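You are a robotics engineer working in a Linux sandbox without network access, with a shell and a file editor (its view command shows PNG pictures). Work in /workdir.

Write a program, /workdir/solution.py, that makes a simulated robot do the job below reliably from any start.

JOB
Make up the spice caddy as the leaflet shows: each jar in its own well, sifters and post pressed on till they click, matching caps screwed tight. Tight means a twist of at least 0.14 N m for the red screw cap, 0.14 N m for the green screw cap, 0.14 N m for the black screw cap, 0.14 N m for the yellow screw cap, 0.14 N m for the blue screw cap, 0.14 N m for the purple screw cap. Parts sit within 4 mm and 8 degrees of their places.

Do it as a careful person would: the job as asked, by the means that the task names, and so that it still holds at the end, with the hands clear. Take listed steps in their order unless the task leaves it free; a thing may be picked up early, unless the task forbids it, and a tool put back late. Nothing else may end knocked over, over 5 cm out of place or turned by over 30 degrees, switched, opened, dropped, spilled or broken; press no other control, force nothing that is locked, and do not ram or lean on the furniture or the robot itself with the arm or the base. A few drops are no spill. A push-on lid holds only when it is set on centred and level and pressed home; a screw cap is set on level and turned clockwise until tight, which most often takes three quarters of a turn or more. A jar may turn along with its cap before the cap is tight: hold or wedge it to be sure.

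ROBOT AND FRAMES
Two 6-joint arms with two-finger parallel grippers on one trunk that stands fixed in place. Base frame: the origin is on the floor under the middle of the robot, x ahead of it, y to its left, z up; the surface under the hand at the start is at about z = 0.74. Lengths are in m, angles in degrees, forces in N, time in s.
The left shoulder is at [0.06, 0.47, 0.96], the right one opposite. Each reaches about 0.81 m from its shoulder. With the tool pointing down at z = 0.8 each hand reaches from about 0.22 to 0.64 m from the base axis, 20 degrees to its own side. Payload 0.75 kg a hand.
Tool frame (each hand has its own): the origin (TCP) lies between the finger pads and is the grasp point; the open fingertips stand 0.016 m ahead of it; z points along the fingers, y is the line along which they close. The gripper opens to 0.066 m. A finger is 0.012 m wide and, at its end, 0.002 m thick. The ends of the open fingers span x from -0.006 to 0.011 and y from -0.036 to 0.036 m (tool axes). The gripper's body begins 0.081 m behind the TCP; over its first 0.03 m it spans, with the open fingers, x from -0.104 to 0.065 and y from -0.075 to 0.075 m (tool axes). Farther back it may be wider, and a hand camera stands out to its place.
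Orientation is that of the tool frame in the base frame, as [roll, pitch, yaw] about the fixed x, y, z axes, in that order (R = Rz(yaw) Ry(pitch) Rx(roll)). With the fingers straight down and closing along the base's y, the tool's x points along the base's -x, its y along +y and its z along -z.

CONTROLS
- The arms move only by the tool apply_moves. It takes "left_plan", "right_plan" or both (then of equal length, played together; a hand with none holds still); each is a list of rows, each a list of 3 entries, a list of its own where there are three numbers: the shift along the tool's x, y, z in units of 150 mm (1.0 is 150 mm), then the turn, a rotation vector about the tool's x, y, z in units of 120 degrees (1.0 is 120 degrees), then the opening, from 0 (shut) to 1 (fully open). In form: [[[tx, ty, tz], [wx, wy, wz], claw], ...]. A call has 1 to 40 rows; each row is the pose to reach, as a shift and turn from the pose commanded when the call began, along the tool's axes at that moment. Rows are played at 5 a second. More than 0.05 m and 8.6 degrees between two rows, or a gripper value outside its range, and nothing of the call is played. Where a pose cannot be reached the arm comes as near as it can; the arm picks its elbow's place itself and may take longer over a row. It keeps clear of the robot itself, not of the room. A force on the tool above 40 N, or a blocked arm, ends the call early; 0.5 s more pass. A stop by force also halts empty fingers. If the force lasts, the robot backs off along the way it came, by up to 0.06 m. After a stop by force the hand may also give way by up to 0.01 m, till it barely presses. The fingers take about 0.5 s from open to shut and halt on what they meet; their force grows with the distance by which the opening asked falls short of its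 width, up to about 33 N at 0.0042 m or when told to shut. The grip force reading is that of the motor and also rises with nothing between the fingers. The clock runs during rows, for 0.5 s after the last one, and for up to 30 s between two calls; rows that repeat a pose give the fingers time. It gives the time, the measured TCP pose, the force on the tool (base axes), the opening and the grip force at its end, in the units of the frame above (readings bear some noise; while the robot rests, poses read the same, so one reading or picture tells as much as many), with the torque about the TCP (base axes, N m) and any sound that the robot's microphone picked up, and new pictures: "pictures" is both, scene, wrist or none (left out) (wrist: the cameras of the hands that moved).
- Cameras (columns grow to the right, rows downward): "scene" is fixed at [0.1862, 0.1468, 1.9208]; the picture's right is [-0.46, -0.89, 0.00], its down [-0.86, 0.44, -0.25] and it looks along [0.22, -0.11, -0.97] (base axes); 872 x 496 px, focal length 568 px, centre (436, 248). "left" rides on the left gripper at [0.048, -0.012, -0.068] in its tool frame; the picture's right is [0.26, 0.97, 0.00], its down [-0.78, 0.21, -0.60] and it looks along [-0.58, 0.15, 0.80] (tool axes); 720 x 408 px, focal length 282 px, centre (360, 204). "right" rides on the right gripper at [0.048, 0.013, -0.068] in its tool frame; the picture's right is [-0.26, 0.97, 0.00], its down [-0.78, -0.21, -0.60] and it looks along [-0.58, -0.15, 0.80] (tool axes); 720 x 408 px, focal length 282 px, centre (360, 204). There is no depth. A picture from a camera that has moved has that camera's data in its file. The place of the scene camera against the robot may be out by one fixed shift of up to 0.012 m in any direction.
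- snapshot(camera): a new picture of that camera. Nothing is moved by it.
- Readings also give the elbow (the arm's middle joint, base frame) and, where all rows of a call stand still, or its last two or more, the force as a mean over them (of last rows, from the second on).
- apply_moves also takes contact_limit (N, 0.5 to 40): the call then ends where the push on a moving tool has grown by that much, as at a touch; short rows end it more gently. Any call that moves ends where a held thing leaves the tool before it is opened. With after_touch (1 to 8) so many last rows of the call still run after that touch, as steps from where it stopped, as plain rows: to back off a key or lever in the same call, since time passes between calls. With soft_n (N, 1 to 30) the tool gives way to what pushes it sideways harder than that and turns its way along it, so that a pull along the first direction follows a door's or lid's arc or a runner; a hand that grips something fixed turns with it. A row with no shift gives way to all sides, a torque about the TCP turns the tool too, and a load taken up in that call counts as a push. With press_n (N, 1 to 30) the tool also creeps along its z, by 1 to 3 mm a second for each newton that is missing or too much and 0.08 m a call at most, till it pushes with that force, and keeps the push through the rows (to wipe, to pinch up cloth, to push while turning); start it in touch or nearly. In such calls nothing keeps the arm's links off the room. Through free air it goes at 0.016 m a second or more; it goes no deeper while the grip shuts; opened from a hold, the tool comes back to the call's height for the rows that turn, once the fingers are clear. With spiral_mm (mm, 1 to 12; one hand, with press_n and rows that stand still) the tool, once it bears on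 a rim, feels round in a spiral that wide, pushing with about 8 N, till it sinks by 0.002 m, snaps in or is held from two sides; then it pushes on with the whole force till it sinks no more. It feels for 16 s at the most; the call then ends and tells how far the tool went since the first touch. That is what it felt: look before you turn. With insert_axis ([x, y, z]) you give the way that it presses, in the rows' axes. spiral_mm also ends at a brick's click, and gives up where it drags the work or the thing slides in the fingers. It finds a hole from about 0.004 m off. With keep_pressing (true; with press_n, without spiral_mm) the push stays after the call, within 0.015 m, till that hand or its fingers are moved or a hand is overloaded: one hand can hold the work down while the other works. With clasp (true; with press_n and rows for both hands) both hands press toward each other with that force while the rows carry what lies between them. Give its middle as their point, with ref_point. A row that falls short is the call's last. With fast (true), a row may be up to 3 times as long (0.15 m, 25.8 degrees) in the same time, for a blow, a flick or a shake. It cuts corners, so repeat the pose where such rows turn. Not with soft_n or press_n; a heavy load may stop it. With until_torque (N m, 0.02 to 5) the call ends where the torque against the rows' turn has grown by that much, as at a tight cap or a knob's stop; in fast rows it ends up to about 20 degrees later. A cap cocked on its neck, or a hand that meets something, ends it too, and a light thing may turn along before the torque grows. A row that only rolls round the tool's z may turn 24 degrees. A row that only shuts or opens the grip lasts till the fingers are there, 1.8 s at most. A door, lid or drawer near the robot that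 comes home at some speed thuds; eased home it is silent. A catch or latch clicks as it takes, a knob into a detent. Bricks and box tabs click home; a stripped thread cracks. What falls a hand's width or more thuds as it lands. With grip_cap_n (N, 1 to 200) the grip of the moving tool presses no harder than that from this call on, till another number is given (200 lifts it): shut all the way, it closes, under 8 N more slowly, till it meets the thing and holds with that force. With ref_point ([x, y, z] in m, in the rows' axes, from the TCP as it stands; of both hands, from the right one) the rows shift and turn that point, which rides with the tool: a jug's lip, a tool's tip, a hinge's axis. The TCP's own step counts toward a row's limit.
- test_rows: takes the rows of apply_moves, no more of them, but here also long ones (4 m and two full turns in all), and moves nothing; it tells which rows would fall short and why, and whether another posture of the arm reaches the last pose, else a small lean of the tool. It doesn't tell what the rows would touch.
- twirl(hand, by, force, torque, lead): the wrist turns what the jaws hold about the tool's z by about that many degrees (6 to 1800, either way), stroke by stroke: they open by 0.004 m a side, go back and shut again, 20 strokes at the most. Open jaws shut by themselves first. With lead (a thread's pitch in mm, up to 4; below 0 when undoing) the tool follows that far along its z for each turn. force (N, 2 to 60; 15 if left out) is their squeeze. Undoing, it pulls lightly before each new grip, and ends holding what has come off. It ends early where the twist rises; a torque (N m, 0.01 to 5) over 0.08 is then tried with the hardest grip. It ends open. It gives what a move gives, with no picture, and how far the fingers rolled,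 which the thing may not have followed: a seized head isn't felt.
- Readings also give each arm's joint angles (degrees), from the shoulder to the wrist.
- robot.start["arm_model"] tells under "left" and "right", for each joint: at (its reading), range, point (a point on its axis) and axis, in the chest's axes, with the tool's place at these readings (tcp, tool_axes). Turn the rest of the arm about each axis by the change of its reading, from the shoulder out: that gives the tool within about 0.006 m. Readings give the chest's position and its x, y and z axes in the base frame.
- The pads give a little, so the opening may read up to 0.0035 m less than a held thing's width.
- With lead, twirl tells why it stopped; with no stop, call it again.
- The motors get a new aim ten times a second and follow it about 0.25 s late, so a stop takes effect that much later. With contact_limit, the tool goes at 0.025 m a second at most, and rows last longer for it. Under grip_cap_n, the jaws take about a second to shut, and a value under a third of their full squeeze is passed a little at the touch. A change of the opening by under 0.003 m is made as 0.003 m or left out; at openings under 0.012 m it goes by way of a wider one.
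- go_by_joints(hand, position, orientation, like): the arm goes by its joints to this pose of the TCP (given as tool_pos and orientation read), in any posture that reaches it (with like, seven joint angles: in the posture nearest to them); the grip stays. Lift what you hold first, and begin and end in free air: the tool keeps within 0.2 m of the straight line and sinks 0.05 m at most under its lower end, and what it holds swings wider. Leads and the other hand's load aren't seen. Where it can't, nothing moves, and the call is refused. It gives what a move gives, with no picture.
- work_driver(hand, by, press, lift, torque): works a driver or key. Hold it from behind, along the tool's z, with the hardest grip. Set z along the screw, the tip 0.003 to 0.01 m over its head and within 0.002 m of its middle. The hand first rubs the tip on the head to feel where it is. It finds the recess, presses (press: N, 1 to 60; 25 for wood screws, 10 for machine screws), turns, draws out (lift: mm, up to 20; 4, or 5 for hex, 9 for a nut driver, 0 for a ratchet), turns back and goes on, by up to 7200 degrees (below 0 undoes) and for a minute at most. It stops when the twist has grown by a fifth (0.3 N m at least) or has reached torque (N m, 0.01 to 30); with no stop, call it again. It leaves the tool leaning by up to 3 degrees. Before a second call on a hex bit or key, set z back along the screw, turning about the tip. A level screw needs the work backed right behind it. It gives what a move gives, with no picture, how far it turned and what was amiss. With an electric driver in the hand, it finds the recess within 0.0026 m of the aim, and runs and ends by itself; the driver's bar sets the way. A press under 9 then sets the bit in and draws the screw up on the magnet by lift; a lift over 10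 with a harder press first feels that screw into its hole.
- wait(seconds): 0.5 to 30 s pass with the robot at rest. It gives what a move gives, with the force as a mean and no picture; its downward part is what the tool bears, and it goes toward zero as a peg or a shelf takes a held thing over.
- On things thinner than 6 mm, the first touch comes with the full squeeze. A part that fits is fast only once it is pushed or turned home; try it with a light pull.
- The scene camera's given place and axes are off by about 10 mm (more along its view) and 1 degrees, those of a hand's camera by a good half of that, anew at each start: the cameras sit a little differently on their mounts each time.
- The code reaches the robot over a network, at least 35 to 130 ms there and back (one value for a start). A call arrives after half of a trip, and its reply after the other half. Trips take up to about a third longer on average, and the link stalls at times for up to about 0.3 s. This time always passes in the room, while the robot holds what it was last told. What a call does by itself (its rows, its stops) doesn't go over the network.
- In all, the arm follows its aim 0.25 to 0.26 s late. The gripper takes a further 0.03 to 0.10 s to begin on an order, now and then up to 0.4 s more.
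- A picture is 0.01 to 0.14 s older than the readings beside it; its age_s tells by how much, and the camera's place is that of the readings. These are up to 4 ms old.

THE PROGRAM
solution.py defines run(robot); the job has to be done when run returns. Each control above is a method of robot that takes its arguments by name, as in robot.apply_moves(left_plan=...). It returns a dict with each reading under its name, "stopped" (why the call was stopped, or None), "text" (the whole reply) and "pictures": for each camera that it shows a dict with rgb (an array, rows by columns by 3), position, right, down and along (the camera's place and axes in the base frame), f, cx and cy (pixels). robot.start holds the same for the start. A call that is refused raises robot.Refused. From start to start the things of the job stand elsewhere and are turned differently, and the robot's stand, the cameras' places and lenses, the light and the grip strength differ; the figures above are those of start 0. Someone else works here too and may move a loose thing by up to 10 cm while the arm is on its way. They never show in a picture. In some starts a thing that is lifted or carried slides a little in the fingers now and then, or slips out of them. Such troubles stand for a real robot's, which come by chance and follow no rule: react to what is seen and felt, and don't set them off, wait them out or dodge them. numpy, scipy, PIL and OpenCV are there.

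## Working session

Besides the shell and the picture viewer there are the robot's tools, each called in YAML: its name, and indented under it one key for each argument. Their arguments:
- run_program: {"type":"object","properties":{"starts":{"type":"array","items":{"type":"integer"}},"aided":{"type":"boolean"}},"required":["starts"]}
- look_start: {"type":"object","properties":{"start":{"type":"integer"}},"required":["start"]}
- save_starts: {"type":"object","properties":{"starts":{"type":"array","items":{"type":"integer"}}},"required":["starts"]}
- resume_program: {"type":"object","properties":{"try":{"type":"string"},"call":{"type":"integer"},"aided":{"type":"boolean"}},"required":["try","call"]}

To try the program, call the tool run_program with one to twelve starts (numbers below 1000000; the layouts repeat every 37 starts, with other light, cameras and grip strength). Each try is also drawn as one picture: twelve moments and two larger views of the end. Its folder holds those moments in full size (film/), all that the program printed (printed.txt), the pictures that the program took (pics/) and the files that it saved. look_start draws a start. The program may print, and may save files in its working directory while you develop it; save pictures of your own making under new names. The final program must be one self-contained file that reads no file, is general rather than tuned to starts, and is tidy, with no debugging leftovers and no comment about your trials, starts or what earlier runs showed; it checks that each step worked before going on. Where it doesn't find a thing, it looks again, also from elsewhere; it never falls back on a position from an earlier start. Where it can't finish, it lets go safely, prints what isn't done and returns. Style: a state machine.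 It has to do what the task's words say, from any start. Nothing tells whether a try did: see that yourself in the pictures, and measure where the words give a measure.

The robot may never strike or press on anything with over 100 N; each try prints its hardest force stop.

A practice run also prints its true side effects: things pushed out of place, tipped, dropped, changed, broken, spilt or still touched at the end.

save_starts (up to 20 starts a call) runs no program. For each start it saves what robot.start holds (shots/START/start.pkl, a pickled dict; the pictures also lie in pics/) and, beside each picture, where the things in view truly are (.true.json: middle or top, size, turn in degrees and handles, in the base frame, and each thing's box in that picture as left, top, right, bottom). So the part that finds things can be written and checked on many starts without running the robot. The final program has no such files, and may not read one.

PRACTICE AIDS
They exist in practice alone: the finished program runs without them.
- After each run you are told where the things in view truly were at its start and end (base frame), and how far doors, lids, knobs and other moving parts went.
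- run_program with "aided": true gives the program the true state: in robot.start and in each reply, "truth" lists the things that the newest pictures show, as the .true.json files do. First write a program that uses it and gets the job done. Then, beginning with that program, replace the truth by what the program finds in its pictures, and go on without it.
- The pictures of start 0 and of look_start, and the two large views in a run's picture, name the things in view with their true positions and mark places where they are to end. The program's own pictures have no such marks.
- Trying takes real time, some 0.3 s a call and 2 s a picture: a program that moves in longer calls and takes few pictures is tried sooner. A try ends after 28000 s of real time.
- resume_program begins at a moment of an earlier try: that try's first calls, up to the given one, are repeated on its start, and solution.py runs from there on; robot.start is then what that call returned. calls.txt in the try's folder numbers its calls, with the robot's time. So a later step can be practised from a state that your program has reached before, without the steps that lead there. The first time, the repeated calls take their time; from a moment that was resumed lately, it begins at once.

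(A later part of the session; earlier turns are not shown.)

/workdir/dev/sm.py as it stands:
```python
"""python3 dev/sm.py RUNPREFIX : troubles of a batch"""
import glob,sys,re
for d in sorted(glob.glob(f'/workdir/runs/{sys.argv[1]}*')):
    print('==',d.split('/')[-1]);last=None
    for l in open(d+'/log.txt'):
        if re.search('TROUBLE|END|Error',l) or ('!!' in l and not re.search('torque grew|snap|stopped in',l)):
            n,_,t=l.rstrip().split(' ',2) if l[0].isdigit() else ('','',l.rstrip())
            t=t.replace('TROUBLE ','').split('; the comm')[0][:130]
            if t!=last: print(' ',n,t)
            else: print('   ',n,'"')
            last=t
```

run_program:
  starts: [300,301,302,303,304,305,306,307,308,309,310,311]
  aided: true

```text
start 300: the program ran to its end; ended at 2278 s after 1583 calls; force stops 0; side effects: none; picture: runs/029_start300/film.png
truly, at the start (base frame, m): spice caddy middle [0.549, 0.044, 0.769], turned -93.0 degrees; square paprika jar middle [0.639, 0.229, 0.792], turned -17.0 degrees; square thyme jar middle [0.487, 0.591, 0.762], turned -63.0 degrees; square pepper jar middle [0.649, 0.485, 0.802], turned -86.0 degrees; square mustard jar middle [0.573, 0.44, 0.802], turned -80.0 degrees; square salt jar middle [0.382, 0.302, 0.802], turned -22.0 degrees; square onion jar middle [0.507, 0.225, 0.792], turned 41.0 degrees; sifter middle [0.356, 0.084, 0.746], turned -95.0 degrees; red screw cap middle [0.549, -0.312, 0.763], turned 112.0 degrees; sifter middle [0.466, -0.147, 0.746], turned -150.0 degrees; green screw cap middle [0.394, -0.084, 0.753], turned -31.0 degrees; sifter middle [0.486, -0.217, 0.756], turned -126.0 degrees; black screw cap middle [0.446, -0.46, 0.753], turned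 -156.0 degrees; sifter middle [0.667, -0.411, 0.753], turned 158.0 degrees; yellow screw cap middle [0.544, -0.391, 0.763], turned -86.0 degrees; sifter middle [0.388, -0.363, 0.756], turned -16.0 degrees
truly, at the end (base frame, m): spice caddy middle [0.405, 0.131, 0.769], turned -90.0 degrees; square paprika jar middle [0.359, 0.21, 0.802], turned -92.0 degrees; square thyme jar middle [0.359, 0.13, 0.802], turned -2.0 degrees; square pepper jar middle [0.36, 0.05, 0.802], turned 178.0 degrees; square mustard jar middle [0.451, 0.211, 0.802], turned 88.0 degrees; square salt jar middle [0.451, 0.131, 0.802], turned -92.0 degrees; square onion jar middle [0.452, 0.051, 0.802], turned -2.0 degrees; red screw cap middle [0.359, 0.21, 0.847], turned 6.0 degrees; green screw cap middle [0.359, 0.13, 0.847], turned 174.0 degrees; black screw cap middle [0.36, 0.05, 0.847], turned 151.0 degrees; yellow screw cap middle [0.451, 0.211, 0.847], turned 118.0 degrees; blue screw cap middle [0.451, 0.131, 0.847], turned -47.0 degrees; purple screw cap middle [0.452, 0.051, 0.847], turned 161.0 degrees; carrying post middle [0.405, 0.131, 0.847], turned -96.0 degrees; bamboo board middle [0.497, -0.317, 0.745], turned -86.0 degrees; tea light middle [0.45, -0.617, 0.748], turned -90.0 degrees

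start 301: the program ran to its end; ended at 2143 s after 1492 calls; force stops 0; side effects: none; picture: runs/029_start301/film.png
truly, at the start (base frame, m): spice caddy middle [0.542, 0.045, 0.769], turned -90.0 degrees; square paprika jar middle [0.438, 0.291, 0.802], turned -22.0 degrees; square thyme jar middle [0.713, 0.392, 0.792], turned 101.0 degrees; square pepper jar middle [0.399, 0.49, 0.802], turned -176.0 degrees; square mustard jar middle [0.54, 0.432, 0.802], turned -86.0 degrees; square salt jar middle [0.397, 0.368, 0.802], turned 71.0 degrees; square onion jar middle [0.556, 0.573, 0.762], turned 179.0 degrees; sifter middle [0.398, -0.073, 0.746], turned 172.0 degrees; red screw cap middle [0.717, -0.374, 0.753], turned 43.0 degrees; sifter middle [0.345, -0.411, 0.752], turned -82.0 degrees; green screw cap middle [0.625, -0.26, 0.763], turned -78.0 degrees; sifter middle [0.405, -0.145, 0.746], turned 83.0 degrees; black screw cap middle [0.628, -0.369, 0.763], turned -90.0 degrees; sifter middle [0.413, -0.369, 0.756], turned -166.0 degrees; yellow screw cap middle [0.546, -0.369, 0.763], turned -90.0 degrees; sifter middle [0.571, -0.476, 0.746], turned -77.0 degrees
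truly, at the end (base frame, m): spice caddy middle [0.403, 0.127, 0.769], turned -90.0 degrees; square paprika jar middle [0.357, 0.207, 0.802], turned -3.0 degrees; square thyme jar middle [0.357, 0.127, 0.802], turned 87.0 degrees; square pepper jar middle [0.357, 0.047, 0.802], turned 88.0 degrees; square mustard jar middle [0.448, 0.208, 0.802], turned 178.0 degrees; square salt jar middle [0.449, 0.127, 0.802], turned 88.0 degrees; square onion jar middle [0.449, 0.048, 0.802], turned 87.0 degrees; red screw cap middle [0.357, 0.207, 0.847], turned 14.0 degrees; green screw cap middle [0.357, 0.127, 0.847], turned 148.0 degrees; black screw cap middle [0.357, 0.047, 0.847], turned 136.0 degrees; yellow screw cap middle [0.448, 0.208, 0.847], turned 147.0 degrees; blue screw cap middle [0.449, 0.127, 0.847], turned -109.0 degrees; purple screw cap middle [0.449, 0.048, 0.847], turned -91.0 degrees; carrying post middle [0.403, 0.127, 0.847], turned -128.0 degrees; slate board middle [0.483, 0.386, 0.745], turned -93.0 degrees; tea light middle [0.45, -0.617, 0.748], turned -90.0 degrees

start 302: the program ran to its end; ended at 2048 s after 1480 calls; force stops 0; side effects: none; picture: runs/029_start302/film.png
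truly, at the start (base frame, m): spice caddy middle [0.519, 0.075, 0.769], turned -85.0 degrees; square paprika jar middle [0.489, 0.395, 0.802], turned -40.0 degrees; square thyme jar middle [0.351, 0.225, 0.792], turned -147.0 degrees; square pepper jar middle [0.483, 0.27, 0.792], turned -156.0 degrees; square mustard jar middle [0.519, 0.5, 0.802], turned -95.0 degrees; square salt jar middle [0.433, 0.618, 0.792], turned -156.0 degrees; square onion jar middle [0.611, 0.508, 0.802], turned 107.0 degrees; sifter middle [0.542, -0.1, 0.746], turned -47.0 degrees; red screw cap middle [0.663, -0.268, 0.753], turned 31.0 degrees; sifter middle [0.369, -0.085, 0.746], turned 116.0 degrees; green screw cap middle [0.416, -0.213, 0.763], turned -26.0 degrees; sifter middle [0.316, -0.245, 0.756], turned -122.0 degrees; black screw cap middle [0.551, -0.401, 0.753], turned -17.0 degrees; sifter middle [0.559, -0.187, 0.756], turned -179.0 degrees; yellow screw cap middle [0.496, -0.319, 0.763], turned -90.0 degrees; sifter middle [0.315, -0.003, 0.746], turned -1.0 degrees
truly, at the end (base frame, m): spice caddy middle [0.429, 0.162, 0.769], turned -87.0 degrees; square thyme jar middle [0.383, 0.159, 0.802], turned -180.0 degrees; square pepper jar middle [0.387, 0.079, 0.802], turned -180.0 degrees; square mustard jar middle [0.471, 0.244, 0.802], turned -180.0 degrees; square salt jar middle [0.475, 0.164, 0.802], turned 90.0 degrees; square onion jar middle [0.478, 0.084, 0.802], turned 0.0 degrees; green screw cap middle [0.383, 0.159, 0.847], turned -165.0 degrees; black screw cap middle [0.387, 0.079, 0.847], turned -165.0 degrees; yellow screw cap middle [0.471, 0.244, 0.847], turned 165.0 degrees; blue screw cap middle [0.475, 0.164, 0.847], turned -75.0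 degrees; purple screw cap middle [0.479, 0.084, 0.847], turned -166.0 degrees; carrying post middle [0.429, 0.162, 0.847], turned -111.0 degrees; slate board middle [0.455, 0.465, 0.745], turned -102.0 degrees; tea light middle [0.4, -0.567, 0.748], turned -90.0 degrees; gravy crock middle [0.335, -0.662, 0.768], turned -90.0 degrees; bamboo board middle [0.455, -0.242, 0.745], turned -90.0 degrees

start 303: the program ran to its end; ended at 2352 s after 1665 calls; force stops 0; side effects: none; picture: runs/029_start303/film.png
truly, at the start (base frame, m): spice caddy middle [0.555, 0.042, 0.769], turned -90.0 degrees; square paprika jar middle [0.53, 0.214, 0.792], turned 171.0 degrees; square thyme jar middle [0.519, 0.281, 0.802], turned -1.0 degrees; square pepper jar middle [0.708, 0.437, 0.792], turned -132.0 degrees; square mustard jar middle [0.555, 0.431, 0.802], turned -84.0 degrees; square salt jar middle [0.381, 0.409, 0.802], turned 24.0 degrees; square onion jar middle [0.427, 0.197, 0.762], turned -85.0 degrees; sifter middle [0.641, -0.353, 0.756], turned -67.0 degrees; red screw cap middle [0.634, -0.141, 0.753], turned 131.0 degrees; sifter middle [0.592, -0.49, 0.746], turned -85.0 degrees; green screw cap middle [0.498, -0.442, 0.753], turned 80.0 degrees; sifter middle [0.446, -0.207, 0.756], turned 0.0 degrees; black screw cap middle [0.716, -0.314, 0.753], turned -143.0 degrees; sifter middle [0.346, -0.124, 0.746], turned 127.0 degrees; yellow screw cap middle [0.546, -0.369, 0.763], turned -90.0 degrees; sifter middle [0.357, -0.009, 0.746], turned -65.0 degrees
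truly, at the end (base frame, m): spice caddy middle [0.404, 0.129, 0.769], turned -90.0 degrees; square paprika jar middle [0.358, 0.209, 0.802], turned 88.0 degrees; square thyme jar middle [0.358, 0.129, 0.802], turned 87.0 degrees; square pepper jar middle [0.358, 0.049, 0.802], turned -92.0 degrees; square mustard jar middle [0.45, 0.21, 0.802], turned 177.0 degrees; square salt jar middle [0.45, 0.13, 0.802], turned 88.0 degrees; square onion jar middle [0.451, 0.05, 0.802], turned 177.0 degrees; red screw cap middle [0.358, 0.209, 0.847], turned 88.0 degrees; green screw cap middle [0.358, 0.129, 0.847], turned -36.0 degrees; black screw cap middle [0.358, 0.049, 0.847], turned -166.0 degrees; yellow screw cap middle [0.45, 0.21, 0.847], turned 163.0 degrees; blue screw cap middle [0.45, 0.13, 0.847], turned 12.0 degrees; purple screw cap middle [0.451, 0.05, 0.847], turned -51.0 degrees; carrying post middle [0.404, 0.129, 0.847], turned 48.0 degrees; slate board middle [0.499, 0.384, 0.745], turned -91.0 degrees; tea light middle [0.45, -0.617, 0.748], turned -90.0 degrees

start 304: the program ran to its end; ended at 2239 s after 1584 calls; force stops 0; side effects: none; picture: runs/029_start304/film.png
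truly, at the start (base frame, m): spice caddy middle [0.505, 0.092, 0.769], turned -90.0 degrees; square paprika jar middle [0.484, 0.625, 0.762], turned -108.0 degrees; square thyme jar middle [0.556, 0.274, 0.792], turned -22.0 degrees; square pepper jar middle [0.482, 0.264, 0.792], turned -176.0 degrees; square mustard jar middle [0.491, 0.483, 0.802], turned -84.0 degrees; square salt jar middle [0.395, 0.263, 0.792], turned -146.0 degrees; square onion jar middle [0.494, 0.379, 0.802], turned 152.0 degrees; sifter middle [0.464, -0.318, 0.756], turned 82.0 degrees; red screw cap middle [0.584, -0.191, 0.763], turned -28.0 degrees; sifter middle [0.363, -0.148, 0.756], turned 122.0 degrees; green screw cap middle [0.461, -0.133, 0.763], turned 109.0 degrees; sifter middle [0.319, -0.031, 0.746], turned -103.0 degrees; black screw cap middle [0.373, -0.355, 0.763], turned 0.0 degrees; sifter middle [0.549, -0.076, 0.746], turned -7.0 degrees; yellow screw cap middle [0.525, -0.316, 0.763], turned -86.0 degrees; sifter middle [0.35, -0.269, 0.756], turned -136.0 degrees
truly, at the end (base frame, m): spice caddy middle [0.441, 0.176, 0.769], turned -90.0 degrees; square paprika jar middle [0.395, 0.257, 0.802], turned -93.0 degrees; square thyme jar middle [0.395, 0.177, 0.802], turned -93.0 degrees; square pepper jar middle [0.394, 0.097, 0.802], turned 87.0 degrees; square mustard jar middle [0.487, 0.256, 0.802], turned 177.0 degrees; square salt jar middle [0.487, 0.176, 0.802], turned 177.0 degrees; square onion jar middle [0.486, 0.096, 0.802], turned 87.0 degrees; red screw cap middle [0.395, 0.257, 0.847], turned -167.0 degrees; green screw cap middle [0.395, 0.177, 0.847], turned -36.0 degrees; black screw cap middle [0.394, 0.097, 0.847], turned 11.0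 degrees; yellow screw cap middle [0.487, 0.256, 0.847], turned 177.0 degrees; blue screw cap middle [0.487, 0.176, 0.847], turned -95.0 degrees; purple screw cap middle [0.486, 0.096, 0.847], turned -111.0 degrees; carrying post middle [0.441, 0.176, 0.847], turned -22.0 degrees; slate board middle [0.436, 0.436, 0.745], turned -91.0 degrees; tea light middle [0.4, -0.567, 0.748], turned -90.0 degrees

start 305: the program ran to its end; ended at 2298 s after 1618 calls; force stops 0; side effects: none; picture: runs/029_start305/film.png
truly, at the start (base frame, m): spice caddy middle [0.505, 0.092, 0.769], turned -90.0 degrees; square paprika jar middle [0.483, 0.364, 0.802], turned -166.0 degrees; square thyme jar middle [0.645, 0.241, 0.762], turned 15.0 degrees; square pepper jar middle [0.421, 0.49, 0.802], turned 176.0 degrees; square mustard jar middle [0.515, 0.488, 0.802], turned -86.0 degrees; square salt jar middle [0.41, 0.267, 0.792], turned 113.0 degrees; square onion jar middle [0.551, 0.64, 0.762], turned 145.0 degrees; sifter middle [0.364, -0.174, 0.756], turned 59.0 degrees; red screw cap middle [0.568, -0.284, 0.763], turned 25.0 degrees; sifter middle [0.303, 0.098, 0.746], turned -87.0 degrees; green screw cap middle [0.507, -0.082, 0.753], turned 126.0 degrees; sifter middle [0.549, -0.445, 0.746], turned 162.0 degrees; black screw cap middle [0.658, -0.248, 0.753], turned -55.0 degrees; sifter middle [0.306, -0.016, 0.746], turned -44.0 degrees; yellow screw cap middle [0.496, -0.319, 0.763], turned -90.0 degrees; sifter middle [0.627, -0.163, 0.753], turned -135.0 degrees
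truly, at the end (base frame, m): spice caddy middle [0.434, 0.17, 0.769], turned -91.0 degrees; square paprika jar middle [0.39, 0.251, 0.802], turned 176.0 degrees; square thyme jar middle [0.388, 0.171, 0.802], turned 86.0 degrees; square pepper jar middle [0.386, 0.092, 0.802], turned 86.0 degrees; square mustard jar middle [0.482, 0.249, 0.802], turned 176.0 degrees; square salt jar middle [0.48, 0.169, 0.802], turned 176.0 degrees; square onion jar middle [0.478, 0.089, 0.802], turned 86.0 degrees; red screw cap middle [0.39, 0.251, 0.847], turned -78.0 degrees; green screw cap middle [0.388, 0.171, 0.847], turned -4.0 degrees; black screw cap middle [0.386, 0.092, 0.847], turned 161.0 degrees; yellow screw cap middle [0.482, 0.249, 0.847], turned 176.0 degrees; blue screw cap middle [0.48, 0.169, 0.847], turned 146.0 degrees; purple screw cap middle [0.478, 0.089, 0.847], turned 130.0 degrees; carrying post middle [0.434, 0.17, 0.847], turned -67.0 degrees; tea light middle [0.4, -0.567, 0.748], turned -90.0 degrees; slate board middle [0.458, 0.443, 0.745], turned -93.0 degrees

start 306: the program ran to its end; ended at 2317 s after 1623 calls; force stops 0; side effects: none; picture: runs/029_start306/film.png
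truly, at the start (base frame, m): spice caddy middle [0.493, 0.135, 0.769], turned -90.0 degrees; square paprika jar middle [0.476, 0.694, 0.762], turned 56.0 degrees; square thyme jar middle [0.552, 0.467, 0.802], turned 157.0 degrees; square pepper jar middle [0.606, 0.318, 0.762], turned -84.0 degrees; square mustard jar middle [0.514, 0.545, 0.802], turned -77.0 degrees; square salt jar middle [0.336, 0.306, 0.792], turned -73.0 degrees; square onion jar middle [0.384, 0.462, 0.802], turned 62.0 degrees; sifter middle [0.309, 0.205, 0.746], turned 140.0 degrees; red screw cap middle [0.508, -0.149, 0.763], turned 116.0 degrees; sifter middle [0.573, -0.259, 0.756], turned -101.0 degrees; green screw cap middle [0.46, -0.052, 0.753], turned 12.0 degrees; sifter middle [0.296, 0.074, 0.746], turned -93.0 degrees; black screw cap middle [0.575, -0.353, 0.753], turned 147.0 degrees; sifter middle [0.365, -0.392, 0.746], turned 112.0 degrees; yellow screw cap middle [0.496, -0.269, 0.763], turned -90.0 degrees; sifter middle [0.464, -0.347, 0.746], turned -76.0 degrees
truly, at the end (base frame, m): spice caddy middle [0.443, 0.18, 0.769], turned -91.0 degrees; square paprika jar middle [0.397, 0.261, 0.802], turned 87.0 degrees; square thyme jar middle [0.397, 0.18, 0.802], turned 177.0 degrees; square pepper jar middle [0.396, 0.1, 0.802], turned 177.0 degrees; square mustard jar middle [0.49, 0.259, 0.802], turned -93.0 degrees; square salt jar middle [0.489, 0.179, 0.802], turned -3.0 degrees; square onion jar middle [0.488, 0.099, 0.802], turned -3.0 degrees; red screw cap middle [0.397, 0.261, 0.847], turned -2.0 degrees; green screw cap middle [0.397, 0.18, 0.847], turned 176.0 degrees; black screw cap middle [0.396, 0.1, 0.847], turned 30.0 degrees; yellow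 screw cap middle [0.49, 0.259, 0.847], turned 162.0 degrees; blue screw cap middle [0.489, 0.179, 0.847], turned -78.0 degrees; purple screw cap middle [0.488, 0.099, 0.847], turned 103.0 degrees; carrying post middle [0.443, 0.18, 0.847], turned -25.0 degrees; tea light middle [0.4, -0.517, 0.748], turned -90.0 degrees; gravy crock middle [0.335, -0.612, 0.768], turned -90.0 degrees

start 307: the program ran to its end; ended at 1979 s after 1430 calls; force stops 0; side effects: none; picture: runs/029_start307/film.png
truly, at the start (base frame, m): spice caddy middle [0.501, 0.099, 0.769], turned -86.0 degrees; square paprika jar middle [0.413, 0.525, 0.802], turned -131.0 degrees; square thyme jar middle [0.522, 0.419, 0.802], turned -107.0 degrees; square pepper jar middle [0.323, 0.147, 0.792], turned 126.0 degrees; square mustard jar middle [0.502, 0.484, 0.802], turned -80.0 degrees; square salt jar middle [0.464, 0.269, 0.792], turned 88.0 degrees; square onion jar middle [0.343, 0.276, 0.796], turned -34.0 degrees; sifter middle [0.304, -0.215, 0.756], turned -83.0 degrees; red screw cap middle [0.619, -0.216, 0.763], turned -70.0 degrees; sifter middle [0.403, -0.171, 0.756], turned -31.0 degrees; green screw cap middle [0.614, -0.092, 0.753], turned 122.0 degrees; sifter middle [0.307, -0.281, 0.756], turned -64.0 degrees; black screw cap middle [0.572, -0.351, 0.763], turned 2.0 degrees; yellow screw cap middle [0.496, -0.319, 0.763], turned -90.0 degrees; sifter middle [0.398, -0.45, 0.746], turned -85.0 degrees; blue screw cap middle [0.419, -0.326, 0.763], turned -167.0 degrees
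truly, at the end (base frame, m): spice caddy middle [0.402, 0.127, 0.769], turned -87.0 degrees; square thyme jar middle [0.356, 0.124, 0.802], turned -179.0 degrees; square pepper jar middle [0.361, 0.044, 0.802], turned 1.0 degrees; square mustard jar middle [0.443, 0.209, 0.802], turned -89.0 degrees; square salt jar middle [0.448, 0.129, 0.802], turned 1.0 degrees; square onion jar middle [0.452, 0.049, 0.802], turned -179.0 degrees; green screw cap middle [0.356, 0.124, 0.847], turned 101.0 degrees; black screw cap middle [0.361, 0.044, 0.847], turned -134.0 degrees; yellow screw cap middle [0.443, 0.209, 0.847], turned -178.0 degrees; blue screw cap middle [0.448, 0.129, 0.847], turned 59.0 degrees; purple screw cap middle [0.452, 0.049, 0.847], turned 60.0 degrees; carrying post middle [0.402, 0.127, 0.847], turned -43.0 degrees; slate board middle [0.449, 0.433, 0.745], turned -87.0 degrees; tea light middle [0.4, -0.567, 0.748], turned -90.0 degrees; gravy crock middle [0.335, -0.662, 0.768], turned -90.0 degrees; bamboo board middle [0.455, -0.242, 0.745], turned -90.0 degrees

start 308: the program ran to its end; ended at 2150 s after 1572 calls; force stops 0; side effects: none; picture: runs/029_start308/film.png
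truly, at the start (base frame, m): spice caddy middle [0.535, 0.039, 0.769], turned -94.0 degrees; square paprika jar middle [0.42, 0.257, 0.792], turned 117.0 degrees; square thyme jar middle [0.353, 0.471, 0.802], turned 57.0 degrees; square pepper jar middle [0.328, 0.304, 0.802], turned -47.0 degrees; square mustard jar middle [0.533, 0.436, 0.802], turned -91.0 degrees; square salt jar middle [0.536, 0.209, 0.779], turned -100.0 degrees; square onion jar middle [0.305, 0.131, 0.792], turned -171.0 degrees; sifter middle [0.416, -0.213, 0.756], turned 60.0 degrees; red screw cap middle [0.393, -0.451, 0.753], turned -147.0 degrees; sifter middle [0.302, 0.042, 0.746], turned 154.0 degrees; green screw cap middle [0.367, -0.307, 0.763], turned -171.0 degrees; sifter middle [0.367, -0.026, 0.746], turned -88.0 degrees; black screw cap middle [0.614, -0.406, 0.76], turned -14.0 degrees; sifter middle [0.722, -0.267, 0.746], turned 147.0 degrees; yellow screw cap middle [0.496, -0.369, 0.763], turned -90.0 degrees; sifter middle [0.578, -0.297, 0.756], turned -62.0 degrees
truly, at the end (base frame, m): spice caddy middle [0.4, 0.13, 0.769], turned -93.0 degrees; square paprika jar middle [0.359, 0.213, 0.802], turned 174.0 degrees; square thyme jar middle [0.355, 0.133, 0.802], turned -6.0 degrees; square pepper jar middle [0.35, 0.053, 0.802], turned -96.0 degrees; square mustard jar middle [0.451, 0.207, 0.802], turned 174.0 degrees; square salt jar middle [0.446, 0.128, 0.802], turned -6.0 degrees; square onion jar middle [0.441, 0.048, 0.802], turned -96.0 degrees; red screw cap middle [0.359, 0.213, 0.847], turned 113.0 degrees; green screw cap middle [0.355, 0.133, 0.847], turned 54.0 degrees; black screw cap middle [0.35, 0.053, 0.847], turned -128.0 degrees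; yellow screw cap middle [0.451, 0.207, 0.847], turned 175.0 degrees; blue screw cap middle [0.446, 0.128, 0.847], turned 55.0 degrees; purple screw cap middle [0.441, 0.048, 0.847], turned 111.0 degrees; carrying post middle [0.4, 0.13, 0.847], turned -86.0 degrees; slate board middle [0.472, 0.397, 0.745], turned -98.0 degrees; tea light middle [0.4, -0.617, 0.748], turned -90.0 degrees

start 309: the program ran to its end; ended at 2254 s after 1536 calls; force stops 0; side effects: none; picture: runs/029_start309/film.png
truly, at the start (base frame, m): spice caddy middle [0.544, 0.047, 0.769], turned -91.0 degrees; square paprika jar middle [0.387, 0.224, 0.792], turned -83.0 degrees; square thyme jar middle [0.389, 0.157, 0.792], turned 176.0 degrees; square pepper jar middle [0.355, 0.433, 0.802], turned 8.0 degrees; square mustard jar middle [0.552, 0.423, 0.802], turned -80.0 degrees; square salt jar middle [0.585, 0.274, 0.802], turned -17.0 degrees; square onion jar middle [0.763, 0.343, 0.769], turned -87.0 degrees; sifter middle [0.381, -0.047, 0.746], turned 92.0 degrees; red screw cap middle [0.677, -0.235, 0.761], turned 52.0 degrees; sifter middle [0.514, -0.187, 0.756], turned 103.0 degrees; green screw cap middle [0.366, -0.149, 0.753], turned 101.0 degrees; sifter middle [0.57, -0.5, 0.746], turned 92.0 degrees; black screw cap middle [0.648, -0.443, 0.753], turned 138.0 degrees; sifter middle [0.428, -0.169, 0.753], turned -89.0 degrees; yellow screw cap middle [0.546, -0.369, 0.763], turned -90.0 degrees; sifter middle [0.457, -0.494, 0.746], turned 174.0 degrees
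truly, at the end (base frame, m): spice caddy middle [0.392, 0.121, 0.769], turned -89.0 degrees; square paprika jar middle [0.345, 0.2, 0.802], turned 178.0 degrees; square thyme jar middle [0.346, 0.12, 0.802], turned -92.0 degrees; square pepper jar middle [0.348, 0.04, 0.802], turned -92.0 degrees; square mustard jar middle [0.437, 0.201, 0.802], turned 178.0 degrees; square salt jar middle [0.438, 0.121, 0.802], turned -2.0 degrees; square onion jar middle [0.44, 0.041, 0.802], turned -1.0 degrees; red screw cap middle [0.345, 0.2, 0.847], turned 29.0 degrees; green screw cap middle [0.346, 0.12, 0.847], turned -107.0 degrees; black screw cap middle [0.348, 0.04, 0.847], turned 58.0 degrees; yellow screw cap middle [0.437, 0.201, 0.847], turned -134.0 degrees; blue screw cap middle [0.438, 0.121, 0.847], turned -166.0 degrees; purple screw cap middle [0.44, 0.041, 0.847], turned 164.0 degrees; carrying post middle [0.392, 0.121, 0.847], turned 30.0 degrees; slate board middle [0.5, 0.371, 0.745], turned -87.0 degrees; tea light middle [0.45, -0.617, 0.748], turned -90.0 degrees

start 310: the program ran to its end; ended at 2089 s after 1513 calls; force stops 0; side effects: none; picture: runs/029_start310/film.png
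truly, at the start (base frame, m): spice caddy middle [0.52, 0.098, 0.769], turned -93.0 degrees; square paprika jar middle [0.724, 0.316, 0.762], turned 162.0 degrees; square thyme jar middle [0.347, 0.357, 0.802], turned -11.0 degrees; square pepper jar middle [0.522, 0.383, 0.802], turned 125.0 degrees; square mustard jar middle [0.533, 0.479, 0.802], turned -84.0 degrees; square salt jar middle [0.535, 0.262, 0.78], turned 1.0 degrees; square onion jar middle [0.325, 0.231, 0.792], turned -23.0 degrees; sifter middle [0.488, -0.25, 0.756], turned 21.0 degrees; red screw cap middle [0.586, -0.289, 0.763], turned 164.0 degrees; sifter middle [0.569, -0.412, 0.746], turned -108.0 degrees; green screw cap middle [0.659, -0.35, 0.753], turned -131.0 degrees; sifter middle [0.315, -0.297, 0.756], turned -84.0 degrees; black screw cap middle [0.571, -0.088, 0.753], turned -19.0 degrees; sifter middle [0.301, -0.017, 0.746], turned -23.0 degrees; yellow screw cap middle [0.496, -0.319, 0.763], turned -90.0 degrees; sifter middle [0.423, -0.282, 0.756], turned 101.0 degrees
truly, at the end (base frame, m): spice caddy middle [0.445, 0.167, 0.769], turned -95.0 degrees; square paprika jar middle [0.406, 0.25, 0.802], turned -97.0 degrees; square thyme jar middle [0.4, 0.17, 0.802], turned -97.0 degrees; square pepper jar middle [0.393, 0.09, 0.802], turned 83.0 degrees; square mustard jar middle [0.498, 0.243, 0.802], turned 173.0 degrees; square salt jar middle [0.491, 0.163, 0.802], turned 83.0 degrees; square onion jar middle [0.485, 0.083, 0.802], turned -7.0 degrees; red screw cap middle [0.406, 0.25, 0.847], turned 53.0 degrees; green screw cap middle [0.4, 0.17, 0.847], turned 130.0 degrees; black screw cap middle [0.393, 0.09, 0.847], turned 173.0 degrees; yellow screw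 cap middle [0.498, 0.243, 0.847], turned 158.0 degrees; blue screw cap middle [0.491, 0.163, 0.847], turned 55.0 degrees; purple screw cap middle [0.485, 0.083, 0.847], turned -37.0 degrees; carrying post middle [0.445, 0.167, 0.847], turned 3.0 degrees; tea light middle [0.4, -0.567, 0.748], turned -90.0 degrees; slate board middle [0.477, 0.432, 0.745], turned -91.0 degrees

start 311: the program ran to its end; ended at 2307 s after 1707 calls; force stops 0; side effects: none; picture: runs/029_start311/film.png
truly, at the start (base frame, m): spice caddy middle [0.556, 0.045, 0.769], turned -90.0 degrees; square paprika jar middle [0.659, 0.217, 0.792], turned -171.0 degrees; square thyme jar middle [0.586, 0.339, 0.802], turned -77.0 degrees; square pepper jar middle [0.356, 0.203, 0.792], turned 128.0 degrees; square mustard jar middle [0.553, 0.454, 0.802], turned -85.0 degrees; square salt jar middle [0.345, 0.356, 0.802], turned 53.0 degrees; square onion jar middle [0.456, 0.593, 0.762], turned 65.0 degrees; sifter middle [0.358, -0.288, 0.756], turned -12.0 degrees; red screw cap middle [0.665, -0.285, 0.763], turned -35.0 degrees; sifter middle [0.571, -0.169, 0.753], turned -178.0 degrees; green screw cap middle [0.455, -0.253, 0.763], turned 23.0 degrees; sifter middle [0.366, -0.074, 0.746], turned -135.0 degrees; black screw cap middle [0.412, -0.363, 0.763], turned 9.0 degrees; sifter middle [0.396, -0.145, 0.746], turned -122.0 degrees; yellow screw cap middle [0.546, -0.369, 0.763], turned -90.0 degrees; sifter middle [0.393, -0.456, 0.746], turned -161.0 degrees
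truly, at the end (base frame, m): spice caddy middle [0.416, 0.141, 0.769], turned -90.0 degrees; square paprika jar middle [0.37, 0.221, 0.802], turned 88.0 degrees; square thyme jar middle [0.37, 0.141, 0.802], turned 87.0 degrees; square pepper jar middle [0.37, 0.061, 0.802], turned 177.0 degrees; square mustard jar middle [0.462, 0.221, 0.802], turned 177.0 degrees; square salt jar middle [0.462, 0.141, 0.802], turned 87.0 degrees; square onion jar middle [0.462, 0.061, 0.802], turned -93.0 degrees; red screw cap middle [0.37, 0.221, 0.847], turned -154.0 degrees; green screw cap middle [0.37, 0.141, 0.847], turned -106.0 degrees; black screw cap middle [0.37, 0.061, 0.847], turned 180.0 degrees; yellow screw cap middle [0.462, 0.221, 0.847], turned 133.0 degrees; blue screw cap middle [0.462, 0.141, 0.847], turned -155.0 degrees; purple screw cap middle [0.462, 0.061, 0.847], turned -50.0 degrees; carrying post middle [0.416, 0.141, 0.847], turned -133.0 degrees; slate board middle [0.497, 0.408, 0.745], turned -92.0 degrees; tea light middle [0.45, -0.617, 0.748], turned -90.0 degrees
```

```bash
cd /workdir && python3 dev/sm.py 029 | cut -c1-260 | head -120
```

```text
== 029_start300
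  166 onion sifter the onion sifter is not where it was
  1583 END real 2159 cpu 164 rss 232
== 029_start301
  1209 pepper cap the pepper cap is not to be seen on its jar
  1492 END real 2062 cpu 143 rss 213
== 029_start302
  1480 END real 2070 cpu 158 rss 216
== 029_start303
  238 onion jar stopped in row 5 (left hand): the held thing left the tool
  1021 salt cap the salt cap is not where it was
  1665 END real 2212 cpu 194 rss 358
== 029_start304
  729 thyme sifter the thyme sifter is not where it was
  1584 END real 2257 cpu 198 rss 214
== 029_start305
  266 onion jar the onion jar is not where it was
  1508 post the fingers did not get round the post
  1618 END real 2214 cpu 191 rss 258
== 029_start306
  583 salt sifter the salt sifter is not where it was
  1623 END real 2214 cpu 191 rss 373
== 029_start307
  1430 END real 1979 cpu 165 rss 369
== 029_start308
  749 mustard sifter the mustard sifter is not where it was
  1572 END real 2109 cpu 166 rss 231
== 029_start309
  324 onion jar there is no way to take the onion jar
  1536 END real 2119 cpu 170 rss 259
== 029_start310
  881 onion cap the onion cap is not to be seen on its jar
  1513 END real 2044 cpu 170 rss 241
== 029_start311
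  249 onion jar there is no clear way
    251 "
  262 onion jar the onion jar is not where it was
  499 thyme jar stopped in row 4 (left hand): the held thing left the tool
  1707 END real 2263 cpu 186 rss 215
```

```bash
cd /workdir && wc -l src/*.py && cat build.py && ls runs | tail -20
```

```text
   160 src/a_head.py
   193 src/b_print.py
   403 src/c_fit.py
   227 src/d_find.py
   224 src/e_arm.py
   489 src/f_plan.py
   271 src/g_scout.py
   476 src/h_job.py
  2443 total
"""python3 build.py [final | resume TRY CALL]"""
import glob,sys,re
s='\n\n'.join(open(f).read().rstrip()+'\n' for f in sorted(glob.glob('/workdir/src/*.py')))
if 'final' in sys.argv: s=''.join(l for l in s.splitlines(True) if not l.rstrip().endswith('#D'))
else:
    s+=open('/workdir/dev/tail.py').read()
    if 'resume' in sys.argv: s=s.replace('RESUME = None','RESUME = (%r, %s)'%tuple(sys.argv[2:4]))
compile(s,'solution.py','exec');open('/workdir/solution.py','w').write(s);print(len(s.splitlines()),'lines')
028_start230
028_start231
028_start232
028_start233
028_start234
028_start235
028_start255
028_start262
029_start300
029_start301
029_start302
029_start303
029_start304
029_start305
029_start306
029_start307
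029_start308
029_start309
029_start310
029_start311
```

```bash
cd /workdir && cat src/a_head.py src/b_print.py
```

```text
"""Makes up the spice caddy: six jars, six sifters, six caps and the post, in the leaflet's order.

The hand cameras find every part by its print or outline and calibrate the arms on the way.
The caddy is first slid to where the left hand can work on every well straight from above.
Parts that cannot be fitted as they lie are stood up or passed over the table.
The state machine is the class Job at the end of the file.
"""
import itertools
from functools import lru_cache
from operator import attrgetter, itemgetter

import cv2
import numpy as np
from numpy.linalg import inv, norm

cv2.setNumThreads(1)
rad, deg, by_cost, by_support = np.radians, np.degrees, itemgetter(0), attrgetter("support")

TABLE = 0.74
TABLE_WIDTH = 1.204
PAD, PAD_HALF = 0.01, np.array([0.165, 0.115])
LEAFLET_HALF, LEAFLET_LEAN, LEAFLET_MARGIN = (0.15, 0.21), rad(34), 0.015
SPICES = ("ONION", "SALT", "MUSTARD", "PEPPER", "THYME", "PAPRIKA")
WELLS = {spice: np.array([0.08 - 0.08 * (i % 3), 0.046 if i < 3 else -0.046, 0.0])
         for i, spice in enumerate(SPICES)}
CADDY_HALF = np.array([0.125, 0.095])
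CADDY_TOP, WELL_FLOOR, PIN_TOP = 0.0368, 0.010, 0.058
JAR_HALF, JAR_BODY, JAR_TOP = 0.0218, 0.083, 0.104
SIFTER_RADIUS, SIFTER_TOP = 0.019, 0.012
CAP_RADIUS, CAP_TOP = 0.0228, 0.026
POST_PROFILE = ((0, .0162), (.023, .0162), (.034, .0092), (.11, .0081), (.115, .011), (.12, .0145),
                (.125, .0163), (.136, .016), (.141, .013), (.1435, .007), (.1445, .002))
POST_TOP = POST_PROFILE[-1][0]
UP = np.array([0.0, 0.0, 1.0])


# ---------------------------------------------------------------- geometry

def turn(axis, angle):
    """Rotation matrices about a coordinate axis (0, 1 or 2), for one angle or an array."""
    i, j = (axis + 1) % 3, (axis + 2) % 3
    out = np.zeros(np.shape(angle) + (3, 3))
    out[..., axis, axis] = 1
    out[..., i, i] = out[..., j, j] = np.cos(angle)
    out[..., j, i] = np.sin(angle)
    out[..., i, j] = -out[..., j, i]
    return out


def frame(rotation=np.eye(3), origin=(0, 0, 0)):
    shape = np.broadcast_shapes(np.shape(rotation)[:-2], np.shape(origin)[:-1])
    out = np.zeros(shape + (4, 4))
    out[..., :3, :3], out[..., :3, 3], out[..., 3, 3] = rotation, origin, 1
    return out


def shift(x=0.0, y=0.0, z=0.0):
    return frame(origin=(x, y, z))


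def carry(pose, points):
    """Points given in a frame (or in each of several), in the frame's parent."""
    points = np.asarray(points, float)
    if points.ndim == 1:
        return pose[..., :3, :3] @ points + pose[..., :3, 3]
    return points @ np.swapaxes(pose[..., :3, :3], -1, -2) + pose[..., None, :3, 3]


def unit(v):
    return v / (norm(v, axis=-1, keepdims=True) + 1e-12)


def from_rotvec(v):
    return cv2.Rodrigues(np.array(v, float))[0]


def to_rotvec(rotation):
    skew = (rotation - rotation.T)[[2, 0, 1], [1, 2, 0]] / 2
    return unit(skew) * np.arctan2(norm(skew), (np.trace(rotation) - 1) / 2)


def from_twist(v):
    return frame(from_rotvec(v[:3]), v[3:6])


def to_twist(pose):
    return np.r_[to_rotvec(pose[:3, :3]), pose[:3, 3]]


def swing(a, b):
    """The least rotation that takes the direction a to the direction b."""
    axis = np.cross(a, b)
    return from_rotvec(unit(axis) * np.arctan2(norm(axis), np.dot(a, b)))


def tilt_of(pose):
    return deg(np.arccos(np.clip(pose[..., 2, 2], -1, 1)))


def yaw_of(pose):
    return np.arctan2(pose[..., 1, 0], pose[..., 0, 0])


def levelled(pose):
    """The pose turned so that its most nearly vertical axis is vertical."""
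    k = np.argmax(abs(pose[2, :3]))
    return frame(swing(pose[:3, k], UP * np.sign(pose[2, k])) @ pose[:3, :3], pose[:3, 3])


def on_table(pose):
    return frame(turn(2, yaw_of(pose)), np.r_[pose[:2, 3], TABLE])


def grid(*axes):
    return np.stack(np.meshgrid(*axes, indexing="ij"), -1).reshape(-1, len(axes))


# ---------------------------------------------------------------- kinematics

SHOULDERS = {"left": np.array([0.06, 0.47, 0.96]), "right": np.array([0.06, -0.47, 0.96])}
UPPER_ARM, FOREARM, HAND = np.array([0.05955, 0.0, 0.3]), 0.3, 0.199744
FLANGE = np.array([[0.0, 0, 1], [0, 1, 0], [-1, 0, 0]])
JOINT_LOW, JOINT_HIGH = rad([-170, -95, 26, -165, 14, -166]), rad([170, 70, 160, 165, 119, 166])


def pointing(yaw, lean=0.0, roll=0.0):
    """The tool pointing down, leant outward along the heading yaw and rolled about its z."""
    return turn(2, yaw) @ turn(1, np.pi - lean) @ turn(2, roll)


def elbow_of(side, q):
    return SHOULDERS[side] + turn(2, q[..., 0]) @ turn(1, q[..., 1]) @ UPPER_ARM


def forward(side, q):
    fore = turn(2, q[..., 0]) @ turn(1, q[..., 1] + q[..., 2] - np.pi / 2)
    tool = fore @ turn(0, q[..., 3]) @ turn(1, q[..., 4]) @ turn(0, q[..., 5]) @ FLANGE
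    return frame(tool, elbow_of(side, q) + fore[..., 0] * FOREARM + tool[..., 2] * HAND)


def inverse(side, pose):
    """Joint angles for tool poses; out of reach the arm comes out straight, past its limits."""
    wrist = pose[..., :3, 3] - pose[..., :3, 2] * HAND - SHOULDERS[side]
    span, upper = norm(wrist, axis=-1), norm(UPPER_ARM)
    waist, rise = np.arctan2(wrist[..., 1], wrist[..., 0]), np.arcsin(wrist[..., 2] / span)
    near = np.arccos(np.clip((upper ** 2 + span ** 2 - FOREARM ** 2) / (2 * upper * span), -1, 1))
    far = np.arccos(np.clip((FOREARM ** 2 + span ** 2 - upper ** 2) / (2 * FOREARM * span), -1, 1))
    lift = np.pi / 2 - rise - near - np.arctan2(UPPER_ARM[0], UPPER_ARM[2])
    rest = turn(1, rise - far) @ turn(2, -waist) @ pose[..., :3, :3] @ FLANGE.T
    return np.stack([waist, lift, far - rise + np.pi / 2 - lift,
                     np.arctan2(rest[..., 1, 0], -rest[..., 2, 0]),
                     np.arccos(np.clip(rest[..., 0, 0], -1, 1)),
                     np.arctan2(rest[..., 0, 1], rest[..., 0, 2])], -1)


def joint_room(q):
    """How far the joints are from the nearest limit."""
    return np.minimum(q - JOINT_LOW, JOINT_HIGH - q).min(-1)


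# ---------------------------------------------------------------- prints

# Bold sans capitals: the advance and the pen's strokes, in hundredths of the type size.
LETTERS = {
    "A": (72.2, "8,-4 35,72 37,72 64,-4|19,23 53,23"),
    "D": (72.2, "14,-4 14,72|14,63 36,63 48,60 57,51 61,35 57,19 48,9 37,5 14,5"),
    "E": (66.7, "14,-4 14,72|14,64 56,64|14,35 53,35|14,5 58,5"),
    "H": (72.2, "14,-4 14,72|58,-4 58,72|14,35 58,35"),
    "I": (27.8, "14,-4 14,72"),
    "K": (72.2, "14,-4 14,72|16,25 64,72|34,36 66,-4"),
    "L": (61.1, "14,-4 14,72|14,5 53,5"),
    "M": (83.3, "13,-4 13,72 18,72 42,2 65,72 70,72 70,-4"),
    "N": (72.2, "13,-4 13,72 59,-4 59,72"),
    "O": (77.8, "39,64 53,61 63,50 66,35 63,19 53,8 39,5 25,8 15,19 12,35 15,50 25,61 39,64"),
    "P": (66.7, "14,-4 14,72|14,63 39,63 50,60 56,52 56,42 50,33 39,30 14,30"),
    "R": (72.2, "14,-4 14,72|14,63 43,63 54,60 59,52 59,44 53,35 42,32 14,32|43,30 64,-4"),
    "S": (66.7, "54,53 48,61 34,64 20,62 12,53 15,44 25,38 44,33 53,27 56,18 49,8 34,4 19,7 10,16"),
    "T": (61.1, "30.5,-4 30.5,64|6,64 55,64"),
    "U": (72.2, "13,72 13,26 16,14 25,7 36,5 47,7 56,14 59,26 59,72"),
    "Y": (66.7, "7,72 33,31 60,72|33,31 33,-4"),
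}
KERNED, KERNING, LETTER_HEIGHT = ("PA", "TA", "LT"), 7.4, 68.8
CAMERA_BLUR, DARK_WORD = 0.8, "MUSTARD"
DOTS, DOT_RADIUS, DOT_SPINS = "DOTS", 1.9, rad(np.arange(0, 45, 7.5))
DOT_SPOTS = np.r_[[(0, 0)], turn(2, np.arange(8) * np.pi / 4)[:, :2, 0] * 9.16]


@lru_cache(None)
def artwork(name):
    """A word in 200 px type, or the sifter's holes at 10 px a mm, light for light, centred."""
    if name == DOTS:
        art = np.full((281, 281), 255, np.uint8)
        for x, y in DOT_SPOTS * 10:
            cv2.circle(art, (round(140 + x), round(140 + y)), round(DOT_RADIUS * 10), 0, -1)
        return art
    strokes, pen = [], 0.0
    for i, letter in enumerate(name):
        advance, path = LETTERS[letter]
        strokes += [np.array([p.split(",") for p in stroke.split()], float) + (pen, 0)
                    for stroke in path.split("|")]
        pen += advance - KERNING * (name[i:i + 2] in KERNED)
    half = np.array([round(pen) + 40, 130])
    art = np.zeros(2 * half[::-1] + 1, np.uint8)
    lines = [np.int32(np.round((s - (pen / 2, LETTER_HEIGHT / 2)) * (2, -2) + half)) for s in strokes]
    cv2.polylines(art, lines, False, 255, 26)
    art[abs(np.arange(len(art)) - half[1]) > LETTER_HEIGHT] = 0
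    return 255 - art if name == DARK_WORD else art


@lru_cache(None)
def stencil(name):
    """The artwork at a tenth of its size, and the half extent of the part worth comparing."""
    art = cv2.GaussianBlur(np.float32(artwork(name)), (0, 0), 4)
    rows, columns = (np.array(art.shape) // 2) % 10
    small = np.ascontiguousarray(art[rows::10, columns::10])
    return small, np.array([12, 12] if name == DOTS else [small.shape[1] // 2 - 2, 9])


def slide(x, y):
    return np.array([[1.0, 0, x], [0, 1, y], [0, 0, 1]])


def mapped(homography, points):
    out = np.asarray(points, float) @ homography[:, :2].T + homography[:, 2]
    return out[..., :2] / out[..., 2:]


def cut_out(image, homography, half):
    """The part of the image that the homography puts within half of a plane's origin."""
    size = tuple(int(2 * h + 1) for h in half)
    return cv2.warpPerspective(image, homography @ slide(-half[0], -half[1]), size,
                               flags=cv2.INTER_LINEAR | cv2.WARP_INVERSE_MAP)


def as_seen(name, homography):
    """The stencil, blurred as the camera blurs it under this view."""
    sheet, half = stencil(name)
    ends = mapped(homography, [(0, 0), (1, 0), (0, 1)])
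    taps = grid(np.arange(-7, 8), np.arange(-7, 8))[:, ::-1] @ (ends[1:] - ends[0])
    kernel = np.exp(-(taps ** 2).sum(1) / (2 * CAMERA_BLUR ** 2)).reshape(15, 15)
    return middle_of(cv2.filter2D(sheet, -1, kernel / kernel.sum()), half)


def dark_spots(image):
    """How much darker than their surroundings small spots are, whatever the shading; softened."""
    around = cv2.morphologyEx(image, cv2.MORPH_CLOSE, cv2.getStructuringElement(cv2.MORPH_ELLIPSE, (7, 7)))
    return cv2.GaussianBlur(np.minimum(1 - image / (around + 1e-6), 0.6), (0, 0), 0.8)


def ground_of(image, name):
    """An image of a word without its strokes."""
    return cv2.morphologyEx(image, cv2.MORPH_CLOSE if name == DARK_WORD else cv2.MORPH_OPEN, np.ones((9, 9))) + 1e-3


def middle_of(image, half):
    row, column = np.array(image.shape[:2]) // 2
    return image[row - half[1]:row + half[1] + 1, column - half[0]:column + half[0] + 1]


def standardised(rows):
    rows = np.float32(rows).reshape(len(rows), -1)
    return unit(rows - rows.mean(1, keepdims=True))


def peak_of(scores):
    """The best score and its place (x, y), to a fraction of a cell."""
    _, best, _, (x, y) = cv2.minMaxLoc(scores)
    if not (0 < x < scores.shape[1] - 1 and 0 < y < scores.shape[0] - 1):
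        return 0.0, np.array([x, y], float)
    before, after = scores[[y, y - 1], [x - 1, x]], scores[[y, y + 1], [x + 1, x]]
    return best, (x, y) + 0.5 * (before - after) / (before + after - 2 * best - 1e-9)


STRIP = (24, 6)


@lru_cache(None)
def word_bank():
    """Every word as it may look in a strip cut along a blob: slanted, stretched, upside down."""
    strips, keys = [], []
    for name, flip, slant, length, offset in itertools.product(
            SPICES, (1, -1), np.linspace(-1.2, 1.2, 9), (39, 41.5, 44), (-0.8, 0, 0.8)):
        sheet, half = stencil(name)
        to_sheet = np.array([[flip * 2 * (half[0] - 2.5) / length, flip * slant * 2, 0],
                             [0, flip * 2, 0], [0, 0, 1]]) @ slide(offset, 0)
        soft = cv2.GaussianBlur(np.pad(sheet, 30, "edge"), (0, 0), half[0] / 28, sigmaY=1.8)
        strips.append(cut_out(soft, slide(*np.array(soft.shape[::-1]) // 2) @ to_sheet, STRIP))
        keys.append((name, inv(to_sheet)))
    return standardised(strips), keys


def long_blobs(grey):
    """Maps from a strip to each light or dark blob that is shaped like a word."""
    blobs, finder = [], cv2.MSER_create(2, 20, 1200, 0.6)
    for blur, step in ((0.9, 1), (1.7, 1), (3.0, 2), (5.0, 3)):
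        soft = cv2.GaussianBlur(grey, (0, 0), blur)[::step, ::step]
        regions = list(finder.detectRegions(np.uint8(255 * np.sqrt(soft / soft.max())))[0])
        darker = cv2.morphologyEx(np.log(soft + 0.002), cv2.MORPH_BLACKHAT, cv2.getStructuringElement(2, (13, 13)))
        for least in (0.1, 0.18, 0.3):
            _, labels, boxes, _ = cv2.connectedComponentsWithStats(np.uint8(darker > least), connectivity=4)
            regions += [np.argwhere(labels[y:y + h, x:x + w].T == k) + (x, y)
                        for k, (x, y, w, h, area) in enumerate(boxes) if 40 < area < 600]
        for pixels in regions:
            middle, axes, spread = cv2.PCACompute2(np.float32(pixels) * step, None)
            length, height = np.sqrt(12 * np.maximum(spread.ravel(), 0))
            if length > 14 and 2.3 * height < length < 16 * height:
                (x, y), (c, s) = middle[0], axes[0]
                blobs.append(np.array([[c, -s, x], [s, c, y], [0, 0, 1]]) @ np.diag([length / 42, height / 7.5, 1]))
    return blobs


def read_words(grey):
    """The spice names in a picture: (score, name, map from the stencil to the picture)."""
    blobs, (bank, keys), words = long_blobs(grey), word_bank(), []
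    if not blobs:
        return words
    scores = standardised([cut_out(grey, blob, STRIP) for blob in blobs]) @ bank.T
    scores = scores.reshape(len(blobs), len(SPICES), -1)
    tried = []
    for flat in np.argsort(-scores.max(2), axis=None):
        i, j = divmod(flat, len(SPICES))
        if scores[i, j].max() < 0.68 or len(tried) > 150:
            break
        near = [k for k, spot in tried if abs(spot - blobs[i][:2, 2]).max() < 5]
        if near.count(j) >= 2 or len(near) >= 5:
            continue
        tried.append((j, blobs[i][:2, 2]))
        name, to_strip = keys[j * scores.shape[2] + scores[i, j].argmax()]
        words.append(aligned_word(grey, name, blobs[i] @ to_strip))
    kept = []
    for word in sorted(words, key=lambda w: -w[0]):
        least = 0.48 if word[1] == DARK_WORD else 0.62
        if word[0] > least and all(norm(word[2][:2, 2] - k[2][:2, 2]) > 8 for k in kept):
            kept.append(word)
    return kept


def aligned_word(grey, name, homography):
    """Aligns a word with the picture; the score is for the letters, not for the bar they form."""
    half = stencil(name)[1]
    try:
        _, warp = cv2.findTransformECC(
            as_seen(name, homography), cut_out(grey, homography, half + 8),
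            np.float32(slide(8, 8)[:2]), cv2.MOTION_AFFINE, (3, 15, 1e-3), None, 1)
    except cv2.error:
        return 0.0, name, homography
    homography = homography @ slide(*(-half - 8)) @ np.vstack([warp, (0, 0, 1)]) @ slide(*half)
    pair = np.float32([as_seen(name, homography), cut_out(grey, homography, half)])
    whole, letters = standardised(pair), pair[:, :, 5:-5]
    letters = standardised(letters - letters.mean(2, keepdims=True))
    return float(min(whole[0] @ whole[1], letters[0] @ letters[1])), name, homography
```

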